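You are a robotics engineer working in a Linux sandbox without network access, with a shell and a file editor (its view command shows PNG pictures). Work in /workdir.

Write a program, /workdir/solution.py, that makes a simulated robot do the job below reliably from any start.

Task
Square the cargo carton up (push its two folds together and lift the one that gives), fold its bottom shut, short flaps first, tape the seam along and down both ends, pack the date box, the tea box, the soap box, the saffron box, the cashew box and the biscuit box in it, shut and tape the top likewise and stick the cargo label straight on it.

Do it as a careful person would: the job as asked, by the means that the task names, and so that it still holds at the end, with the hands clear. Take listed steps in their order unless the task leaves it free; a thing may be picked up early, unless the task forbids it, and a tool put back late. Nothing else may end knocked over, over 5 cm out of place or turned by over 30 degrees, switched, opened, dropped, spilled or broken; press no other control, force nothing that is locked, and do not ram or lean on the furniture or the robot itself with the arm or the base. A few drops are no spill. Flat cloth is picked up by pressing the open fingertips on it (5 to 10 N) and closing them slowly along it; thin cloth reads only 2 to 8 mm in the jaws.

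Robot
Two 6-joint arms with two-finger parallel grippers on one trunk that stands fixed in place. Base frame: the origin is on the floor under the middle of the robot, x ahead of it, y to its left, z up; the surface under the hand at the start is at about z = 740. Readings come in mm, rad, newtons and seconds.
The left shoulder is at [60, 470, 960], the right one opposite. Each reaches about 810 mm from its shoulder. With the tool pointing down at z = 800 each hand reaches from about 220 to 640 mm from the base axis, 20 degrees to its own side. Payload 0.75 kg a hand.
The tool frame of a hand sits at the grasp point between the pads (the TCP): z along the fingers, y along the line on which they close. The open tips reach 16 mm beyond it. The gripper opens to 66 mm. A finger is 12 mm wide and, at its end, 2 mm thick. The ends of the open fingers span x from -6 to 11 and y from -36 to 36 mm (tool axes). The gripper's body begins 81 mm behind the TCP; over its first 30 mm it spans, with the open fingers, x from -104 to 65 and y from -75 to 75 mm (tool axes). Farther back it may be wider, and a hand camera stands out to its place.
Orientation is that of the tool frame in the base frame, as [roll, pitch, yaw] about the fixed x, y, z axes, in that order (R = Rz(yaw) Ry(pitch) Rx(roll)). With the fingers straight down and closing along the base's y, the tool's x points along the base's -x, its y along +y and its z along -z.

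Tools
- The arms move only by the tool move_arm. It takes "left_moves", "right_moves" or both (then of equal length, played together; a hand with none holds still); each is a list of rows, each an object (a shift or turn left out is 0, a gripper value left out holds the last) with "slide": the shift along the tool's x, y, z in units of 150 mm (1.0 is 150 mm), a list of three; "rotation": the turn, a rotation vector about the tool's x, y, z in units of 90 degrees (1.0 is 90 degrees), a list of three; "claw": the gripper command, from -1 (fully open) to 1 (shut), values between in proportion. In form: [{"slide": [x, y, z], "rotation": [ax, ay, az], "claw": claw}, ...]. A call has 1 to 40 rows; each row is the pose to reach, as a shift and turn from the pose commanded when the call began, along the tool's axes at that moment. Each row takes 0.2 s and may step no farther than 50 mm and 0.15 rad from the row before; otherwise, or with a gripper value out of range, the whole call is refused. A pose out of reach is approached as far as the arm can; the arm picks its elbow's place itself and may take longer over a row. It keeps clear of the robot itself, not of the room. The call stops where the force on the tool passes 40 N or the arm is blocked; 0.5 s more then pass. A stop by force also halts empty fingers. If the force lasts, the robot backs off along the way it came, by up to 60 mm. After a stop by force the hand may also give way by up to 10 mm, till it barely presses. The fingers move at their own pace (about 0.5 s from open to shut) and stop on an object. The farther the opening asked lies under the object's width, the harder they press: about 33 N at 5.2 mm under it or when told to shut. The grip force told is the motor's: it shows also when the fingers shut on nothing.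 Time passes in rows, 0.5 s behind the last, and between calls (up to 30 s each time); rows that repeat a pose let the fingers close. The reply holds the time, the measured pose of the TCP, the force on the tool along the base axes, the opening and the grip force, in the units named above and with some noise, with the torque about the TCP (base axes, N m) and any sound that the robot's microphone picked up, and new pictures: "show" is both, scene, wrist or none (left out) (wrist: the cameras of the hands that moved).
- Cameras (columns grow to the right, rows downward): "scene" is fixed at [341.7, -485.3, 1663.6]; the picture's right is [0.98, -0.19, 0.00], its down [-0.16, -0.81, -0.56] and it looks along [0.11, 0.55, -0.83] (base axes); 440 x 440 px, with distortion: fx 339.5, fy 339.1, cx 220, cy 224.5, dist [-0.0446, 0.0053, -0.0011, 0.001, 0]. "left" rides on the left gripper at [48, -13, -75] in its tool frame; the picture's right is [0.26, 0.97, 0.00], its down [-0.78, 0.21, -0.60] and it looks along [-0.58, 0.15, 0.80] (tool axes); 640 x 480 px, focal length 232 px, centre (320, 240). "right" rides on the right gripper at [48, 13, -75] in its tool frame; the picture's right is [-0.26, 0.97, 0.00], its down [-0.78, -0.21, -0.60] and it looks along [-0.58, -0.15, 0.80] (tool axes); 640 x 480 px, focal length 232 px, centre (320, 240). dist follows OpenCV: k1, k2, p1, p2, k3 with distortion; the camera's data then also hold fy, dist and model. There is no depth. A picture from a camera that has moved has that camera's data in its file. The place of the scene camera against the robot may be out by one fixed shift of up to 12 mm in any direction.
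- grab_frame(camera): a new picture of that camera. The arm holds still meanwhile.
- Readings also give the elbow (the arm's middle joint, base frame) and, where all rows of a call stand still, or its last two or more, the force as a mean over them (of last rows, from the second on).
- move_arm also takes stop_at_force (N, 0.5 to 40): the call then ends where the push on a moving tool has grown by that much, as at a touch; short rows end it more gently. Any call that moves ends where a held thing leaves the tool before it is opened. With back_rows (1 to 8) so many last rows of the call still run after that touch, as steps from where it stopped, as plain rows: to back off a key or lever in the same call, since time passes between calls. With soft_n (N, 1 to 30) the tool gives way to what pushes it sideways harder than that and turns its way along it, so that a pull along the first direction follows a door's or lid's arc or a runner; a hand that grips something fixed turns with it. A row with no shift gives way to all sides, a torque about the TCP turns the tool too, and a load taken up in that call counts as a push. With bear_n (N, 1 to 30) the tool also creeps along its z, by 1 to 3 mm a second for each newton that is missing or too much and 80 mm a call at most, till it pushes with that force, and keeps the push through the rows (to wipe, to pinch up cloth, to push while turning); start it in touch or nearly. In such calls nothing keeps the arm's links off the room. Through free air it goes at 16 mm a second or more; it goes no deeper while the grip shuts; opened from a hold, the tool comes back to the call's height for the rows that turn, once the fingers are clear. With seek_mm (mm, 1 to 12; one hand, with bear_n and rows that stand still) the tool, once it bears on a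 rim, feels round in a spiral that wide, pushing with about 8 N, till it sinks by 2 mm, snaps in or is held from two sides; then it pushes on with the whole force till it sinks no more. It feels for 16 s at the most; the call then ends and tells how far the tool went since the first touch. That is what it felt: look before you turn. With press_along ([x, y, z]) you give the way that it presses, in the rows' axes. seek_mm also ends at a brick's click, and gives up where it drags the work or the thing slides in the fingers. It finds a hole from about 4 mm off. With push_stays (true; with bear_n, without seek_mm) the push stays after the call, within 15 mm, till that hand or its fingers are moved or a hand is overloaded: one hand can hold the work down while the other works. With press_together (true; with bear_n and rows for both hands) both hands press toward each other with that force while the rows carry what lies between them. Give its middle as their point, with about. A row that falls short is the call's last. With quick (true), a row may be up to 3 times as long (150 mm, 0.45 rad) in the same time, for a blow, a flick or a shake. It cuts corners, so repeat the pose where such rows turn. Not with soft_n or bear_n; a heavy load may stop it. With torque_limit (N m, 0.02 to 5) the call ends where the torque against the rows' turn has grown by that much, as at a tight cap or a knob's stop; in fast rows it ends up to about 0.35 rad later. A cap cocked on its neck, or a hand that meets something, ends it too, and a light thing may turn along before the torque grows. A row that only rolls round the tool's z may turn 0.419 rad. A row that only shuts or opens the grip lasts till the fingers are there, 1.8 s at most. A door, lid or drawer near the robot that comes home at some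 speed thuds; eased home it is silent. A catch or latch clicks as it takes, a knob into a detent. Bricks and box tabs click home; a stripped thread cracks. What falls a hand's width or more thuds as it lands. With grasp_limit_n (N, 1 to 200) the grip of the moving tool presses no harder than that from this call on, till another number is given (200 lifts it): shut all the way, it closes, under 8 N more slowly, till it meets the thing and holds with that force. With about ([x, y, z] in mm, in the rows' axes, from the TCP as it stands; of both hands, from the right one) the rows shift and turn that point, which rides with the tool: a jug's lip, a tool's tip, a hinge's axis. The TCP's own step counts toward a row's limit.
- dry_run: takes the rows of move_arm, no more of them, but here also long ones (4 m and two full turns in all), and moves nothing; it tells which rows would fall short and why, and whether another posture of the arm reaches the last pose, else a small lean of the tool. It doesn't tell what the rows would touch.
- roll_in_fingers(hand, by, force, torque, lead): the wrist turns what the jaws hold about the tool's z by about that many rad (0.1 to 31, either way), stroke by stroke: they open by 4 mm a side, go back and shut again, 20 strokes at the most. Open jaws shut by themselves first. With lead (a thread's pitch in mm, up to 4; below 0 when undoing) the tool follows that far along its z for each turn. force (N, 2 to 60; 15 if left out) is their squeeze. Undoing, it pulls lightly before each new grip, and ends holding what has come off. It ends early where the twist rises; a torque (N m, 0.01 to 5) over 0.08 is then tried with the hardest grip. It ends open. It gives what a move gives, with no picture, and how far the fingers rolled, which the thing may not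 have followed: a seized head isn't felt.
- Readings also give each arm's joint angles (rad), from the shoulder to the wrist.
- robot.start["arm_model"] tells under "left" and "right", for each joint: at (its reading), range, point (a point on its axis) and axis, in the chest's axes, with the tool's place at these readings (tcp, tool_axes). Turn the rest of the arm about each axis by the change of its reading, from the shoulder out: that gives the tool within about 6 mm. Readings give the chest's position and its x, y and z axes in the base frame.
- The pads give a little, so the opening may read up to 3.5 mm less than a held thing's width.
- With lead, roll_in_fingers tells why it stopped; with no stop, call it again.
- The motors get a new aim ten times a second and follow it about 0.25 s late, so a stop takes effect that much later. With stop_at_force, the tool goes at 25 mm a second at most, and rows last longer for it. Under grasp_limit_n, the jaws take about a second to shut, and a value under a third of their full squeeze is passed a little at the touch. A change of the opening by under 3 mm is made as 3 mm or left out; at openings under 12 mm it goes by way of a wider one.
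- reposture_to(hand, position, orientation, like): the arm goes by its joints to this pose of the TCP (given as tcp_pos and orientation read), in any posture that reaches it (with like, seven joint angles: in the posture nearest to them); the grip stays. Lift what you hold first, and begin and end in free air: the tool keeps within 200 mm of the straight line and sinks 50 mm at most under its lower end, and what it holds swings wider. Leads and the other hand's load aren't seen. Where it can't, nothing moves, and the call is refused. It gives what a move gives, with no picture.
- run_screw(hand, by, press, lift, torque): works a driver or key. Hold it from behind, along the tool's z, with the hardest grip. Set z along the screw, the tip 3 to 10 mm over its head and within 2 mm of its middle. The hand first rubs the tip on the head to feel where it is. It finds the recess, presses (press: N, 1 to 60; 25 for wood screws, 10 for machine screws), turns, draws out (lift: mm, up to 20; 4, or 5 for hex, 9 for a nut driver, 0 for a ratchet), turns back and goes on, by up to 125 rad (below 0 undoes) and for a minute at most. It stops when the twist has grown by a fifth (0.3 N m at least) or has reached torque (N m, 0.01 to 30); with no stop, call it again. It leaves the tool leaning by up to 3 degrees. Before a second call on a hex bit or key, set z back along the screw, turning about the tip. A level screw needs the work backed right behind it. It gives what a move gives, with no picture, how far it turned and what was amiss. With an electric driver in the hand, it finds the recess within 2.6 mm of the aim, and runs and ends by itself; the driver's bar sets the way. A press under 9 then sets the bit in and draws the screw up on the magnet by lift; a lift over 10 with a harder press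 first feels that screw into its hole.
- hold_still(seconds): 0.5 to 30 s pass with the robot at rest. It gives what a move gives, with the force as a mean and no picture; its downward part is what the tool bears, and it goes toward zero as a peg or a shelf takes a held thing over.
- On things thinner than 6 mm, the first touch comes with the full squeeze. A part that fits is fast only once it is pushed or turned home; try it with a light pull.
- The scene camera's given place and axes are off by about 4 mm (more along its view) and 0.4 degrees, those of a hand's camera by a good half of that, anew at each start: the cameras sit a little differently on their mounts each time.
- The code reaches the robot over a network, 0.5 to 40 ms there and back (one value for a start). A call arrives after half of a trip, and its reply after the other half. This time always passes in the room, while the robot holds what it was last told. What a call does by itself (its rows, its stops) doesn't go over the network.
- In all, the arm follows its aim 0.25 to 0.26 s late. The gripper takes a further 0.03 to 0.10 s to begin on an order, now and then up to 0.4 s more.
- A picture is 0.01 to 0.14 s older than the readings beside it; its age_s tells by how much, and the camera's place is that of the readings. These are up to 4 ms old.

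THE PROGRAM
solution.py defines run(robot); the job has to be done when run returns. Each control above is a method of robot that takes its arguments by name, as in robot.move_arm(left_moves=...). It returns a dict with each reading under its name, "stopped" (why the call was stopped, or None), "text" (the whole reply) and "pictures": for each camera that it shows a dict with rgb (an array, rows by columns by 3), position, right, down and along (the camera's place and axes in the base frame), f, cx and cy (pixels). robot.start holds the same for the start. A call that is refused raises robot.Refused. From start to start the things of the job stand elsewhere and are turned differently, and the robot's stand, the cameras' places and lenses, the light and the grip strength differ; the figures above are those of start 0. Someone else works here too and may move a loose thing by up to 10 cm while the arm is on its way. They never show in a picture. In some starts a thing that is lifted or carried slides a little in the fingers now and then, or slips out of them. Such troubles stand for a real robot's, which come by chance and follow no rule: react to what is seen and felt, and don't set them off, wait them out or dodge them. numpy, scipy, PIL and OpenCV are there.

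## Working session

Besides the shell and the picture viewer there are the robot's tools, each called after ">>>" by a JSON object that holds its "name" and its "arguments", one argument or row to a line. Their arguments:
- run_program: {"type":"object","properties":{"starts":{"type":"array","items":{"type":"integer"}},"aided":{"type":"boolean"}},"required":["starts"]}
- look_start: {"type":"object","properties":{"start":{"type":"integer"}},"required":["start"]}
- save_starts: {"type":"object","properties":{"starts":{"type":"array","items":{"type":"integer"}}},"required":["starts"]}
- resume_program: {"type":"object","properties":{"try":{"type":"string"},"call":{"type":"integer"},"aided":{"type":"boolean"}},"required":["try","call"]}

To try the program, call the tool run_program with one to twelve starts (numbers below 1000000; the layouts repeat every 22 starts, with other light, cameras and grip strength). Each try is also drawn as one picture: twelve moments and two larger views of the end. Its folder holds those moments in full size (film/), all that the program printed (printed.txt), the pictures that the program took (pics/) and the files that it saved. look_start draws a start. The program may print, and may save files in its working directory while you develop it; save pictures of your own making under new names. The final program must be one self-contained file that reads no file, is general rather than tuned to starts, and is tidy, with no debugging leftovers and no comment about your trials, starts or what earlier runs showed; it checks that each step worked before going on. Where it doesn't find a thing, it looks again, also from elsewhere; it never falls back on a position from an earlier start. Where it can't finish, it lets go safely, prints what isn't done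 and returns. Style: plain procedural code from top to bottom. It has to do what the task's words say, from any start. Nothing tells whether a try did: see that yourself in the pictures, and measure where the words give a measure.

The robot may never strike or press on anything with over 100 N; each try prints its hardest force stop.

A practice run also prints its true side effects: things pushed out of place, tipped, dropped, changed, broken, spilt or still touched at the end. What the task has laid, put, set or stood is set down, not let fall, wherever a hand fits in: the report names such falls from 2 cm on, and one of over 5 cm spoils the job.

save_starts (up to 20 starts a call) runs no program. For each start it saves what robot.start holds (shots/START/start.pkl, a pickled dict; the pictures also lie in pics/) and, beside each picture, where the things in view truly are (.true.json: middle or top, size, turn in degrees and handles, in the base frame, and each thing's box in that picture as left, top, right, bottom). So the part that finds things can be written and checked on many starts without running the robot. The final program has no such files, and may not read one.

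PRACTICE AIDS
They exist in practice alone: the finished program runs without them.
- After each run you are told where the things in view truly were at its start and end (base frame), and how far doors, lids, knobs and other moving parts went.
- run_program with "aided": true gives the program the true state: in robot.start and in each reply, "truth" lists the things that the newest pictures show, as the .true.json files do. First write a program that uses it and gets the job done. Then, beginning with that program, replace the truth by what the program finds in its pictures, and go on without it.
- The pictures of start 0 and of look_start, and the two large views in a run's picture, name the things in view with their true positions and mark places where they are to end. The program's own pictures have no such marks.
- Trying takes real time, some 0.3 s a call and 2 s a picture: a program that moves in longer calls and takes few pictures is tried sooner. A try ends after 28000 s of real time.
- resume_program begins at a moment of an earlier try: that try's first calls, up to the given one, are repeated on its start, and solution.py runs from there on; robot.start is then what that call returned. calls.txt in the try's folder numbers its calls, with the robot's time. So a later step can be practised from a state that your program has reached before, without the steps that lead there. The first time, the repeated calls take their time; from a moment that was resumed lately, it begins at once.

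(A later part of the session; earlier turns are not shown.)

```bash
cd /workdir; sed -n 380,475p src/p1.py; sed -n 1,50p src/p2.py
```

```text
# ---------------------------------------------------------------- routes clear of the room

GRIPPER = [(0, y, -95, 23) for y in (-58, -29, 0, 29, 58)] + [(-68, 0, -102, 26), (-95, 0, -108, 28), (0, 0, -130, 34),
                                                              (0, 0, -165, 34), (0, 0, -200, 36)]
FINGER = [(2, 1, 11, 6), (2, 3, -4, 9), (1, 5, -22, 13), (8, 9, -44, 14), (-7, 9, -44, 14), (13, 12, -66, 16), (-13, 12, -66, 16)]
BEAM = [block((-15, 0, 808), np.eye(3), (200, 700, 25))] + [block(SHOULDER[hand] - 70 * UP, np.eye(3), (60, 60, 70)) for hand in HANDS]


def balls_of(hand, q, gap):
    """Middles and radii of balls that cover the forearm, the hand and what it holds."""
    elbow, wrist, point, axes = chain(hand, q)
    fingers = [(x, s * (gap / 2 + y), z, r) for s in (-1, 1) for x, y, z, r in FINGER]
    tool = np.vstack([GRIPPER, (52, 13 * MIRROR[hand], -84, 21), fingers, ARM[hand]['held']])
    forearm = elbow + np.outer(np.linspace(0, 0.88, 8), wrist - elbow)
    return np.vstack([point + tool[:, :3] @ axes.T, forearm]), np.r_[tool[:, 3], np.full(8, 38.0)]


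def room_for(hand, q, gap, without=()):
    """The least distance from the arm to the room, its own stand and (unless left out) the other arm."""
    middles, radii = balls_of(hand, q, gap)
    blocks = BEAM + [b for name, thing in ROOM.items() if name not in without for b in thing]
    least = (distances(middles, blocks) - radii).min()
    other = HANDS[hand == 'left']
    if other not in without:
        others, sizes = balls_of(other, ARM[other]['q'], gap_of(other))
        least = min(least, (np.linalg.norm(middles[:, None] - others, axis=2) - radii[:, None] - sizes).min() - 10)
    return least


def joint_line(hand, q0, q1):
    """Poses along a straight line in the joints; the wrist is turned before or after it passes straight."""
    stops = [q0, q1]
    b0, b1 = q0[4] - CAL[hand][4], q1[4] - CAL[hand][4]
    if b0 * b1 < 0:
        a, b = (q0 + (q1 - q0) * np.clip((b0 - np.sign(b0) * e) / (b0 - b1), 0, 1) for e in (10, -10))
        before, after = max(abs(b0) - 10, 1e-6), max(abs(b1) - 10, 1e-6)
        a[[3, 5]] = b[[3, 5]] = (q0 + (q1 - q0) * before / (before + after))[[3, 5]]
        straight, e = (a + b) / 2, np.sign(b0) * 3.5 * np.eye(6)[4]
        straight[4] = CAL[hand][4]
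        stops = [q0, a, straight + e, straight - e, b, q1]
    path = []
    for a, b in zip(stops, stops[1:]):
        poses = [forward(hand, q) for q in np.linspace(a, b, 7)]
        length = max(max(norm(v[0] - u[0]) / 32, norm(turn_of(u[1].T @ v[1])) / 6.3) for u, v in zip(poses, poses[1:]))
        n = max(1, math.ceil(max(6 * length, np.abs(b - a).max() / 11)))
        path += [forward(hand, q) + (q,) for q in np.linspace(a, b, n + 1)[1:]]
    return path


def route(hand, goal, gap):
    """A short path to the joint angles that keeps 30 mm from everything, or as much as its ends allow."""
    start, dice = ARM[hand]['q'], np.random.default_rng(0)
    ends = [(q, room_for(hand, q, gap) - 3) for q in (start, goal)]
    best = (np.inf, None, 0)
    for attempt in range(400):
        spread = min(0.15 + attempt / 150, 1.0)
        shares = ((0.5,), (0.15, 0.85), (0.1,), (0.9,))[attempt % 4] if attempt else ()
        vias = [start + (goal - start) * f + spread * dice.normal([0, -23, 0, 0, 0, 0], [23, 17, 23, 34, 29, 29]) for f in shares]
        if vias and strain(np.array(vias)) > 0:
            continue
        stops = [start] + vias + [goal]
        path = [pose for a, b in zip(stops, stops[1:]) for pose in joint_line(hand, a, b)]
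        short = 0
        for pose in path:
            wanted = min([30] + [room + 0.9 * np.abs(pose[3] - q) @ JOINT_COST for q, room in ends])
            short = max(short, wanted - room_for(hand, pose[3], gap))
            if 10 * short + len(path) >= best[0]:
                break
        else:
            best = (10 * short + len(path), path, short)
        if best[2] == 0 and (attempt == 0 or attempt > 30):
            break
    need(best[2] < 28, 'the %s arm has no free way' % hand)
    return best[1]


def travel(hand, *poses, gap=None):
    """Go through free air to the first pose, in a posture from which the others can be followed."""
    run = best_run(hand, poses)[1]
    need(run is not None, 'a pose is out of the %s arm\'s reach' % hand)
    for _ in range(3):
        if play({hand: route(hand, run[0], max(gap or 0, gap_of(hand)))}, {hand: gap}, free=True):
            return True
        if 'left the tool' in (LINK['reply']['stopped'] or ''):
            return False
    need(norm(pose_of(hand)[0] - poses[0][0]) < 25, 'the %s arm is held up' % hand)
    return True


def park(hand):
    travel(hand, at((300, -430 * MIRROR[hand], 1030), tilted(0, 0)))


# ---------------------------------------------------------------- pictures

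# hue, its tolerance, least and most saturation, from the logarithms of red / green and green / blue
COLOURS = {'table': (147, 28, 0.1, 0.4), 'card': (61, 19, 0.19, 0.64), 'tape': (61, 13, 0.6, 1.4), 'brown': (58, 20, 0.19, 1.4),
           'red': (8, 14, 0.5, 9), 'date': (42, 12, 0.33, 1.1), 'tea': (140, 18, 0.45, 9), 'soap': (-17, 15, 0.2, 0.7),
           'saffron': (8, 14, 0.5, 9), 'cashew': (82, 10, 0.6, 9), 'biscuit': (-132, 20, 0.38, 9)}


def ramp(x, zero, one):
    return np.clip((x - zero) / (one - zero), 0, 1)


def view_of(name, picture):
    """A picture with its camera's data and its hue and saturation, freed of the cast that the table shows."""
    soft = cv2.GaussianBlur(picture['rgb'].astype(np.float32), (0, 0), 0.7) + 6
    rg, gb, light = np.log(soft[..., 0] / soft[..., 1]), np.log(soft[..., 1] / soft[..., 2]), soft.max(2) - 6
    table = (rg < -0.08) & (rg > -0.4) & (gb > -0.05) & (gb < 0.3) & (light > 60)
    if table.sum() > 6000:
        CAST[name] = (np.median(rg[table]) + 0.2, np.median(gb[table]) - 0.13)
        light = light * 130 / np.clip(np.percentile(light[table], 75), 90, 190)
    rg, gb = rg - CAST[name][0], gb - CAST[name][1]
    return {'name': name, 'soft': soft, 'light': light, 'hue': np.degrees(np.arctan2(gb, rg)), 'sat': np.hypot(rg, gb),
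            'eye': np.array(picture['position'], float), 'axes': np.column_stack([picture['right'], picture['down'], picture['along']]),
            'focus': np.array([picture['f'], picture.get('fy', picture['f'])]), 'centre': np.array([picture['cx'], picture['cy']]) - 0.5,
            'lens': np.array(picture.get('dist', np.zeros(5)), float), 'q': joints(name) if name in HANDS else None}


def shoot(*names):
    return [view_of(name, LINK['robot'].grab_frame(camera=name)['pictures'][name]) for name in names]


def colour(view, name):
    """How much each pixel is of a colour, from 0 to 1."""
    if name not in view:
        sat, light = view['sat'], view['light']
        if name == 'white':
            view[name] = ramp(sat, 0.15, 0.09) * ramp(light, 95, 135)
        elif name == 'dark':
            view[name] = ramp(sat, 0.2, 0.13) * ramp(light, 105, 85)
        else:
            hue, tolerance, least, most = COLOURS[name]
            view[name] = (ramp(np.abs(wrap(view['hue'] - hue)), tolerance + 4, tolerance - 4) * ramp(light, 15, 30)
                          * ramp(sat, 0.85 * least, 1.15 * least) * ramp(sat, 1.1 * most, 0.9 * most))
    return view[name]


def paint(view, names):
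    return np.minimum(sum(colour(view, name) for name in names), 1).astype(np.float32)
```

```bash
cd /workdir; cat src/p3.py src/p4.py src/p5.py
```

```text
# ---------------------------------------------------------------- finding the things

# for each thing: what the pictures show of it, its colours and their least share, its masks and its possible headings
THINGS = {name: (box_blocks(size), (name,), 0.14, on_table, range(0, 180, 10)) for name, size in BOXES.items()}
THINGS['gun'] = (gun_blocks(HANDLE + HUB_FACE), ('red',), 0.6, red_on_rest, range(0, 360, 10))
THINGS['label'] = (LABEL, ('white',), 0.3, white_on_rest, range(-60, 61, 10))
THINGS['leaflet'] = (LEAFLET, ('white',), 0.14, white_on_table, range(-40, 41, 5))
THINGS['carton'] = (flat_blocks(FLAT_SKEW), ('brown',), 0.14, card_on_table, range(-50, 51, 3))
UNSEEN_PARTS = {'gun': gun_blocks(ROLL + NOSE), 'label': FEEDER}
STANCES = [(81, 3, 128, -67, 40, -98), (72, -4, 130, -58, 29, -105), (28, -10, 143, 85, 27, -39), (-36, -31, 149, 56, 89, 14),
           (31, -15, 147, 88, 26, 90), (-3, 34, 83, 58, 91, 129), (79, 29, 87, -48, 61, 64), (68, 10, 117, -54, 37, 63)]
HAND_DOUBT = [2, 1.5, 1.5, 4, 4, 4, 1.5, 1.5, 1.5, 0.2, 0.2, 0.2]
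SCENE_DOUBT = [7, 7, 7, 0.3, 0.3, 0.3]


def beside(place, x, y, z):
    """A point given from a place on the table."""
    return np.array([place[0], place[1], TABLE]) + rz(place[2]) @ [x, y, z]


def note_place(name, place):
    PLACE[name] = np.array(place[:3], float)
    ROOM[name] = placed(THINGS[name][0] + UNSEEN_PARTS.get(name, []), place)


def note_carton(**news):
    CARTON.update(news)
    ROOM['carton'] = carton_blocks(**CARTON)


def calibrate():
    """Work out the offsets of joints and cameras from views of the flat carton."""
    def offsets(values):
        return {'left': values[3:15], 'right': values[15:27], 'scene': values[27:]}

    blocks, masks = THINGS['carton'][0], card_on_table
    for hand in HANDS[::-1]:
        park(hand)
    for _ in range(3):
        views = shoot('scene')
        place = find(views, *THINGS['carton'])[1]
        for hand in HANDS:
            for stance in STANCES:
                play({hand: route(hand, np.array(stance, float), 66)}, {hand: 66}, free=True)
                views += shoot(hand)
            park(hand)
        if norm(find(shoot('scene'), *THINGS['carton'], place)[1] - place) > 4:
            continue
        values = fit(views, lambda v: placed(blocks, v), np.r_[place, np.zeros(30)], [30, 30, 6] + 2 * HAND_DOUBT + SCENE_DOUBT,
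                     masks, (60, 40, 25, 10, 4, 3), 12.0, lambda v: [camera(view, offsets(v)) for view in views])
        CAL.update(offsets(values))
        for hand in HANDS:
            resync(hand)
        if all(agreement([view for view in views if view['name'] == name], placed(blocks, values), masks) > 0.75 for name in CAL):
            note_place('carton', values)
            return
    need(False, 'the views of the flat carton do not agree')


def sweep(hand, variant=0):
    """Views of the hand's half of the table."""
    views = []
    for x in (320, 560):
        spot = np.array([x, -MIRROR[hand] * (400, 240, 520)[variant], TABLE])
        views += look(hand, spot + [(320 - x) / 2, 0, 340], spot + [50, 0, 0], (0, 1, 0))
    return views


def look_at(hand, name, place):
    """A near view of a thing from above."""
    spot = np.mean([c for c, _, _ in placed(THINGS[name][0][:2], place)], 0)
    towards = (SHOULDER[hand] - spot) * [0.2, 0.2, 0]
    return look(hand, spot + towards + (260 if name == 'gun' else 210) * UP, spot, rz(place[2])[:, 0])


def locate(name, hand, views=()):
    """Find a thing in the views, or else in new ones from nearer and from elsewhere. Tells how far it was off."""
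    known = PLACE.get(name)
    score, place = find(views, *THINGS[name], known) if views else (0, known)
    for attempt in range(6):
        if score > 0.6:
            break
        views = sweep(hand, attempt // 2) + shoot('scene') if attempt % 2 else look_at(hand, name, place)
        score, place = find(views, *THINGS[name], known if attempt % 2 else place)
    need(score > 0.6, 'the %s is nowhere to be seen' % name)
    if known is not None:
        place[2] = known[2] + wrap(place[2] - known[2], 180 if name in BOXES else 360)
    note_place(name, place)
    return np.inf if known is None else norm(place - known)


def survey():
    for hand in HANDS:
        ARM[hand] = {}
        carry(hand)
        resync(hand)
    ROOM['table'] = [block((700, 0, TABLE - 20), np.eye(3), (500, 900, 20))]
    ROOM['unseen'] = [block((700, 0, TABLE), np.eye(3), (500, 900, 80)), block((900, 0, TABLE), np.eye(3), (240, 340, 270))]
    calibrate()
    views = sweep('left') + sweep('right') + shoot('scene')
    score, place = find(views, *THINGS['leaflet'])
    if score > 0.35:
        note_place('leaflet', place)
    for name in ('gun', 'label'):
        locate(name, 'right', views)
    PLACE['gun at first'] = PLACE['gun']
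    park('right')
    for name in BOXES:
        locate(name, 'left', views)
    del ROOM['unseen']


def see_carton(lies=False):
    """Bring the carton's place, skew and flaps up to date; if it is not where it should be, search for it."""
    old = dict(CARTON)

    def state(values):
        if lies:
            return dict(old, **dict(zip(('middle', 'axes', 'skew'), lying(*values[:4]))))
        return dict(old, middle=np.r_[values[:2], old['middle'][2]], axes=rz(values[2]), skew=values[3], upper=values[4:])

    def model(values):
        return carton_blocks(**state(values))

    braced = max(old['upper'][0], old['upper'][2], *old['lower']) > 75
    if lies:
        guess, doubt = np.r_[PLACE['carton'], old['skew']], [20, 20, 6, 20]
    else:
        guess = np.r_[old['middle'][:2], heading(old['axes']), 0 if braced else old['skew'], old['upper']]
        doubt = [20, 20, 6, 1.5 if braced else 6] + [8 if angle < 80 else 1 for angle in old['upper']]

    def fitted(skew=None):
        start = guess.copy()
        if skew is not None:
            start[3] = skew
            shape = [(c - TABLE * UP, R, half) for c, R, half in model(np.r_[0, 0, 0, start[3:]])]
            start[:3] = search(views, shape, lambda view: colour(view, 'brown') - colour(view, 'table'),
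                               guess[2] + np.arange(-48, 49, 6), guess[:2], (160, 160))
        values = fit(views, model, start, doubt, card_in_room, (20, 10, 5, 3))
        return agreement(views, model(values), card_in_room), values

    views = [without_loads(view) for view in shoot('scene', *HANDS)]
    for attempt in range(3):
        score, values = fitted()
        if score < 0.75:
            score, values = max([(score, values)] + [fitted(skew) for skew in ((0, 30, 60, FLAT_SKEW) if lies else (guess[3],))], key=lambda x: x[0])
        if score > 0.62:
            PLACE['carton'] = values[:3]
            note_carton(**state(values))
            return
        for hand in HANDS:
            if attempt < 2 and not len(ARM[hand]['held']) and not norm(aim_of(hand)[2]):
                views += map(without_loads, look(hand, old['middle'] + [-100 * attempt, -220 * MIRROR[hand], 300], old['middle']))
    need(False, 'the carton is not to be seen as it should be')


def lack_of_room(hand, poses, gap, without=(), wanted=12):
    """How badly the poses suit an arm: zero if it follows them at ease and keeps clear of the room."""
    run = best_run(hand, poses)[1]
    if run is None:
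        return 1000.0
    stretch = max(norm(turn_of(pose[1].T @ eased(hand, pose)[1])) for pose in poses)
    return strain(run) + 2 * stretch + sum(max(0, wanted - room_for(hand, q, gap, without + HANDS)) for q in run)


def crowding(blocks, wanted=15, own='carton'):
    """By how much the blocks of a thing come too near to the other things."""
    others = BEAM + [b for name, thing in ROOM.items() if name not in (own, 'table') for b in thing]
    return max(0, wanted - min(distances(points_of(blocks, (-1, 1), 3), others).min(), distances(points_of(others, (-1, 1), 3), blocks).min()))


# ---------------------------------------------------------------- squaring the carton and standing it up

ON_FLAPS, ON_BOTTOM = TABLE + 136.8, TABLE + 52.5   # the height of the carton's middle
WORK_PLACE, PACK_PLACE = (399, -40, 146), (398, 10, 90)


def missed(hand):
    return norm(pose_of(hand)[0] - aim_of(hand)[0])


def drag(name, goal, spots, force, gap=66):
    """Slide a thing over the table under open fingertips; spots tells where on it each hand presses."""
    start = PLACE[name]

    def press(hand, tilt, share, lift=0, push=0):
        way = beside(start, *spots[hand]) - SHOULDER[hand]
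        place = start + (goal - start) * share
        axes = tilted(atan2(way[1], way[0]) + (place[2] - start[2]) / 2, tilt)
        return at(beside(place, *spots[hand]) + lift * UP, axes, TIP, -push * UP)

    tilts = {hand: min(range(10, 55, 5), key=lambda t: t / 50 + lack_of_room(
        hand, [press(hand, t, 0, 50), press(hand, t, 0), press(hand, t, 1)], gap, (name, 'table'))) for hand in spots}

    def station(*where):
        return {hand: press(hand, tilts[hand], *where) for hand in spots}

    for hand in spots:
        travel(hand, station(0, 50)[hand], station(0)[hand], station(1)[hand], gap=gap)
    if locate(name, list(spots)[-1], shoot('scene', *spots)) > 12:
        return
    glide_both([station(0, 12)], free=True)
    glide_both([station(0), station(0, 0, force)], step=5)
    glide_both([station(1, 0, force), station(1), station(1, 12)], step=8)
    glide_both([station(1, 70)], step=20, free=True)
    note_place(name, goal)
    locate(name, list(spots)[-1], shoot('scene', *spots))


def left_fold(place, y, z, push=NO_PUSH, tilt=28):
    """Shut fingertips beside the lying carton's left fold."""
    return at(beside(place, 0, 125 + y, z), tilted(place[2] - 90, tilt, -90), TIP, rz(place[2]) @ push)


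def right_fold(place, angle, y=0, z=0, push=NO_PUSH):
    """Shut fingertips in the right fold when its wall has risen by angle."""
    point = beside(place, 0, y - 120 - 170 * cos(angle), z + 1.5 + 170 * sin(angle))
    return at(point, tilted(place[2] + 90, np.interp(angle, [0, 90, 140], [26, 42, 36]), 90), TIP, rz(place[2]) @ push)


def pinch(middle, axes, skew, back=0):
    """The left hand's hold on the long bottom flap of side 3."""
    return at(middle + axes @ (side_of(skew, 3)[0] + 112 * UP), axes @ frame((-sin(18), 0, -cos(18)), (1, 0, 0)), (2, 0, back))


def in_the_middle(place):
    """Where the open carton gets to when it is pushed sideways to the middle of the table."""
    return np.r_[beside(place, 0, min(0, 10 - place[1]), 0)[:2], place[2]]


def squaring_cost(place):
    middle = in_the_middle(place)
    arc = [right_fold(place, 0, -16), right_fold(place, 45), right_fold(place, 88), right_fold(middle, 88), right_fold(middle, 138)]
    cost = crowding(placed(flat_blocks(FLAT_SKEW), place), 10) + crowding(placed(flat_blocks(-45), middle), 10)
    cost += lack_of_room('left', [left_fold(place, 3, 0), left_fold(place, -15, 52, tilt=50)], 0, ('carton', 'table')) + lack_of_room('right', arc, 0, ('carton', 'table'))
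    return cost + lack_of_room('left', [pinch(*lying(*middle, 0), back) for back in (60, 0)], 36, ('carton',), 16)


def make_room():
    """Slide the flat carton to where both folds can be got at and it can be opened past square."""
    for _ in range(3):
        start = PLACE['carton']
        places = [start] + [np.array([x, y, a], float) for x in range(420, 541, 20) for y in range(50, 171, 20) for a in (-12, 0, 12)]
        costs = [squaring_cost(place) + norm(place - start) / 40 for place in places]
        goal = places[int(np.argmin(costs))]
        if costs[0] < min(costs) + 3 or norm(goal - start) < 8:
            return
        drag('carton', goal, {'left': (0, 60, 9), 'right': (0, -210, 13)}, 6)


def table_under(hand, pose):
    """Press on the table at a pose and tell by how much the hand's height reads too high there."""
    glide(hand, moved(pose, 8 * UP), step=10, free=True)
    glide(hand, pose, pose[:2] + (-5 * UP,), step=3)
    return pose_of(hand)[0][2] - pose[0][2]


def open_tube(higher):
    """Push the folds together till the right one gives, lift it and fold the carton over past square."""
    place, start = PLACE['carton'], max(2, 90 - CARTON['skew'])
    flat = start < 8
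    arc = [right_fold(place, a) for a in np.linspace(start, 88, 5)] + [right_fold(in_the_middle(place), a) for a in (88, 113, 138)]
    travel('left', left_fold(place, 3, 50), left_fold(place, 3, 0), left_fold(in_the_middle(place), 0, 52, tilt=50), gap=0)
    travel('right', right_fold(place, start, -22, 50), *arc, gap=0)
    see_carton(lies=True)
    if norm(PLACE['carton'] - place) > 8:
        return
    place = PLACE['carton']
    low = table_under('left', left_fold(place, 3, 0))
    high = higher + (table_under('right', right_fold(place, 0, -16, -1.5)) if flat else 0)
    glide('right', right_fold(place, start, -16, high + 4 * flat), step=4)
    glide('right', right_fold(place, start, -10, high), step=3, free=True)
    place = np.r_[beside(place, 0, 4, 0)[:2], place[2]]

    def squeeze(angle, force):
        way = unit([0, 240 + 170 * cos(angle), -170 * sin(angle)])
        return {'left': left_fold(place, -1, low, -force * way - 3 * UP),
                'right': right_fold(place, angle, -2, high * max(0, 1 - angle / 30), force * way)}

    def prop(angle, down):
        return {'left': left_fold(place, -2 - 52 * cos(angle) / sin(angle), 52, (0, -3, 0), 50),
                'right': right_fold(place, angle, -2, push=(0, 3, -down))}

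    ramp_up = ((2, 0), (2, 6), (2, 14), (8, 18), (14, 18), (20, 15), (30, 12), (45, 8), (60, 6), (68, 5))
    glide_both([squeeze(start, 0)] + [squeeze(angle, force) for angle, force in ramp_up if angle >= start] + [prop(74, 3), prop(84, 3)], step=5)
    place = in_the_middle(place)
    glide_both([prop(84, 3), prop(96, 8)], step=8)
    glide_both([{'left': left_fold(place, 40, 70, tilt=50), 'right': right_fold(place, 100, push=-8 * UP)}], step=6)
    glide('left', left_fold(place, 90, 150), left_fold(place, 205, 200), step=20, free=True)
    glide('right', *[right_fold(place, angle, push=-np.interp(angle, [100, 125], [8, 3]) * UP) for angle in range(102, 139, 6)], step=6)
    wait(6)
    glide('right', *[right_fold(place, angle, z=(138 - angle) / 4) for angle in range(130, 79, -10)], step=8)
    glide('right', right_fold(place, 80, -50, 70), step=20, free=True)
    PLACE['carton'] = place
    note_carton(skew=5)
    see_carton(lies=True)


def square():
    make_room()
    note_carton(**dict(zip(('middle', 'axes', 'skew'), lying(*PLACE['carton'], FLAT_SKEW))), upper=(0,) * 4, lower=(0,) * 4)
    for higher in (0, 0, 2, -2, 4):
        open_tube(higher)
        if abs(CARTON['skew']) < 15:
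            return
    need(False, 'the carton does not stay open')


def carry_by_flap(goal, lift):
    """Take the open carton by a flap and stand it at goal with its bottom up."""
    skew = CARTON['skew']
    start, end = at(CARTON['middle'], CARTON['axes']), at(np.r_[goal[:2], ON_FLAPS], rz(goal[2]))
    way = [between(moved(start, lift * UP), moved(end, min(lift, 55) * UP), k / 8) for k in range(9)]
    poses = [pinch(*pose[:2], skew) for pose in [start] + way + [end]]
    hover = pinch(*start[:2], skew, 60)
    travel('left', hover, *poses, gap=36)
    see_carton(lies=start[1][2, 2] < 0.5)
    if norm(CARTON['middle'] - start[0]) > 15:
        return
    poses[0] = pinch(CARTON['middle'], CARTON['axes'], CARTON['skew'])
    settle('left')
    glide('left', poses[0])
    grip('left', 0)
    if gap_of('left') < 0.4:
        grip('left', 36)
        glide('left', hover)
        return
    carry('left', weight=1.3, lever=(0, -87, 112))
    glide('left', *poses[1:-1], step=10)
    glide('left', moved(poses[-1], 10 * UP), step=8)
    carry('left')
    glide('left', moved(poses[-1], -2 * UP), step=4)
    grip('left', 36)
    glide('left', pinch(*end[:2], skew, 60), free=True)
    note_carton(middle=end[0], axes=end[1])
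    see_carton()


def off_from(goal):
    """How far the carton is from a place; a degree counts as 3 mm."""
    return norm(np.r_[CARTON['middle'][:2] - goal[:2], 3 * wrap(heading(CARTON['axes']) - goal[2])])


def free_place(x, y, angle):
    """The place near x, y at which the standing carton keeps clear of the other things."""
    places = [np.array([x + dx, y + dy, angle], float) for dx in (0, -10, 10, 20) for dy in range(-40, 61, 10)]
    return min(places, key=lambda place: norm(place - [x, y, angle]) / 4
               + crowding(carton_blocks(np.r_[place[:2], ON_FLAPS], rz(angle), 0), 22))


def stand_up():
    goal = free_place(*WORK_PLACE)
    park('right')
    for _ in range(5):
        stands = CARTON['axes'][2, 2] > 0.5
        if stands and off_from(goal) < 16:
            return
        carry_by_flap(goal, 15 if stands else 90)
    need(False, 'the carton does not stand where it can be worked on')


# ---------------------------------------------------------------- folding the flaps

DOWN = np.diag([1.0, -1, -1])


def on_top(x, y, z):
    """A point given from the middle of the carton's top."""
    return CARTON['middle'] + CARTON['axes'] @ [x, y, 52.5 + z]


def lean(a, b, roll=0):
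    """A tool whose back leans by a towards the carton's +x and by b towards its +y."""
    return CARTON['axes'] @ rx(-b) @ ry(a) @ DOWN @ rz(roll)


def on_flap(k, angle, radius, along, off, skew=0):
    """A point on the outside of a flap, and the way that the flap faces."""
    wall, out, _, height = side_of(skew, k)
    way, face = cos(angle) * UP - sin(angle) * out, sin(angle) * UP + cos(angle) * out
    point = wall + height * UP + radius * way + (1.75 + off) * face + along * np.array([k % 2, 1 - k % 2, 0])
    return CARTON['middle'] + CARTON['axes'] @ point, CARTON['axes'] @ face


def short_flap_pose(hand, angle, gap, force=0, off=0):
    """A finger's pad on the hand's short flap; as the flaps go down they pull the carton square."""
    skew = CARTON['skew'] * np.interp(angle, [4, 28], [1, 0])
    if hand == 'left':
        point, face = on_flap(0, angle, np.interp(angle, [50, 90], [60, 54]), np.interp(angle, [30, 70], [0, 10]), off, skew)
        axes = lean(np.interp(angle, [0, 70], [30, 45]), np.interp(angle, [20, 60], [-10, 2]), np.interp(angle, [40, 95], [90, 10]))
    else:
        point, face = on_flap(2, angle, np.interp(angle, [50, 90], [60, 44]), np.interp(angle, [20, 60], [0, -8]), off, skew)
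        axes = lean(np.interp(angle, [0, 50, 90], [-20, -30, -40]), np.interp(angle, [0, 50, 90], [20, 15, 20]), np.interp(angle, [35, 85], [-90, 0]))
    return at(point, rz(-skew) @ axes, (2, -gap / 2, 16), -force * face)


def straddle(x, y, z, angle, gap, down=0, side=0):
    """The left hand astride long flap 3, its inner fingertip on the short flap."""
    return at(on_top(x, y, z), lean(42, angle, 180), (2, gap / 2, 16), CARTON['axes'] @ [0, side, -down])


def long_flap_pose(hand, angle, force=0, off=0, side=0):
    if hand == 'left':
        point, face = on_flap(3, angle, np.interp(angle, [0, 30, 90], [66, 62, 58]), 75, off)
        return at(point, lean(15, -32), TIP, -force * face)
    point, face = on_flap(1, angle, np.interp(angle, [0, 30, 90], [62, 56, 52]), 85, off)
    return at(point, lean(-22, np.interp(angle, [0, 90], [34, 30])), (2, 34, 16), side * CARTON['axes'][:, 1] - force * face)


def fold_short_flaps():
    """Both hands fold the short flaps and go on holding them."""
    start = {'left': CARTON['upper'][0], 'right': CARTON['upper'][2]}
    for hand in HANDS:
        way = [short_flap_pose(hand, angle, 36) for angle in range(0, 101, 20)]
        travel(hand, moved(short_flap_pose(hand, start[hand], 36, off=15), 42 * UP), *way, gap=36)
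    see_carton()
    glide_both([{hand: short_flap_pose(hand, start[hand], 36, off=15) for hand in HANDS}], free=True)
    settle(*HANDS)
    first = min(start.values())
    glide_both([{hand: short_flap_pose(hand, first, 36, off=3) for hand in HANDS}], step=8)
    angles = [a for a in [*range(-20, 15, 2), *range(16, 31, 3), *range(32, 101, 4)] if a >= first]
    gaps = [np.interp(a, [45, 85], [36, 0]) for a in angles]
    done = play({hand: [short_flap_pose(hand, a, gap, min((a - first) / 2, 8)) for a, gap in zip(angles, gaps)] for hand in HANDS},
                dict.fromkeys(HANDS, gaps))
    need(done and max(missed(hand) for hand in HANDS) < 25, 'the short flaps do not go down')
    note_carton(skew=0, upper=(95, CARTON['upper'][1], 95, CARTON['upper'][3]))


def trap_short_flaps():
    """The left hand lets its short flap up, pushes it down again astride a long flap and leans that over both."""
    glide('left', moved(aim_of('left'), 25 * UP), at(on_top(115, 0, 100), aim_of('left')[1]), gap=44, free=True)
    note_carton(upper=(50, *CARTON['upper'][1:]))
    travel('left', straddle(140, -64, 75, 0, 44), straddle(88, -68, -10, 0, 44), straddle(88, -80, -7, 48, 10))
    see_carton()
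    glide('left', straddle(135, -64, 70, 0, 44), free=True)
    done = glide('left', straddle(96, -64, 40, 0, 44), straddle(90, -66, 15, 0, 44, 8), straddle(88, -68, -10, 0, 44, 10), step=6)
    angles = range(0, 49, 4)
    gaps = [np.interp(a, [0, 20, 48], [36, 20, 10]) for a in angles]
    path = [straddle(88, np.interp(a, [0, 20], [-71, -80]), np.interp(a, [20, 48], [-10, -7]), a, gap, 11) for a, gap in zip(angles, gaps)]
    need(done and play({'left': path}, {'left': gaps}) and missed('left') < 25, 'the first long flap does not go over the short ones')
    note_carton(upper=(90, CARTON['upper'][1], 90, 42))


def fold_second_long_flap():
    """The right hand folds long flap 1, pushing against the left one, and ends with a finger on it and one on its wall."""
    axes, first = aim_of('right')[1], min(CARTON['upper'][1], 0)
    glide('right', moved(aim_of('right'), CARTON['axes'] @ [0, 10, 15]), at(on_top(-75, 30, 70), axes), at(on_top(-45, 70, 125), lean(-12, 25)), step=15)
    angles = np.linspace(first, 90, 31)
    forces, gaps = np.interp(angles, [0, 14, 78, 90], [0, 9.5, 11, 22]), list(np.interp(angles, [40, 70], [10, 16]))
    for _ in range(3):
        glide('right', moved(long_flap_pose('right', first, off=15), 55 * UP), step=15, free=True)
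        see_carton()
        glide('right', long_flap_pose('right', first, off=15), gap=66, free=True)
        held = [straddle(88, -80, -7, np.interp(a, [36, 60], [48, 22]), gap, np.interp(a, [50, 80], [11, 3]), force * cos(a))
                for a, force, gap in zip(angles, forces, gaps)]
        glide_both([{'left': held[0], 'right': long_flap_pose('right', first, off=3)}], {'left': 10})
        pressing = [long_flap_pose('right', a, force) for a, force in zip(angles, forces)]
        if play({'left': held, 'right': pressing}, {'left': gaps}) and missed('right') < 20:
            return
        glide('right', moved(pose_of('right'), CARTON['axes'] @ [0, 25, 40]))
        note_carton(upper=(90, 30, 90, 20))
    need(False, 'the second long flap does not go down')


def fold_first_long_flap():
    """The left hand folds long flap 3; both creases are pressed, and spring back half way over the short flaps."""
    hold = aim_of('left')
    glide('left', *[moved(hold, -back * hold[1][:, 2] - side * CARTON['axes'][:, 1]) for back, side in ((12, 3), (50, 4), (100, 4))], gap=34, step=10)
    note_carton(upper=(90, 90, 90, 22))
    travel('left', long_flap_pose('left', 22, off=20), long_flap_pose('left', 90), gap=0)
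    see_carton()
    glide('left', long_flap_pose('left', 22, off=3))
    angles = range(22, 91, 4)
    forces = np.interp(angles, [22, 34, 78, 90], [0, 9, 10, 16])
    done = play({'left': [long_flap_pose('left', a, force) for a, force in zip(angles, forces)],
                 'right': [long_flap_pose('right', 90, 22, side=-force * cos(a)) for a, force in zip(angles, forces)]})
    need(done and missed('left') < 25, 'the first long flap does not go down')
    wait(15)
    glide_both([{hand: long_flap_pose(hand, *where) for hand in HANDS} for where in ((85, 3), (70, 3), (55, 3), (45, 0, 40))], step=10)
    note_carton(upper=(88, 53, 88, 53))


def shut_flaps():
    fold_short_flaps()
    trap_short_flaps()
    fold_second_long_flap()
    fold_first_long_flap()
    see_carton()
    need(min(CARTON['upper'][1::2]) > 35, 'the long flaps do not stay folded')
```

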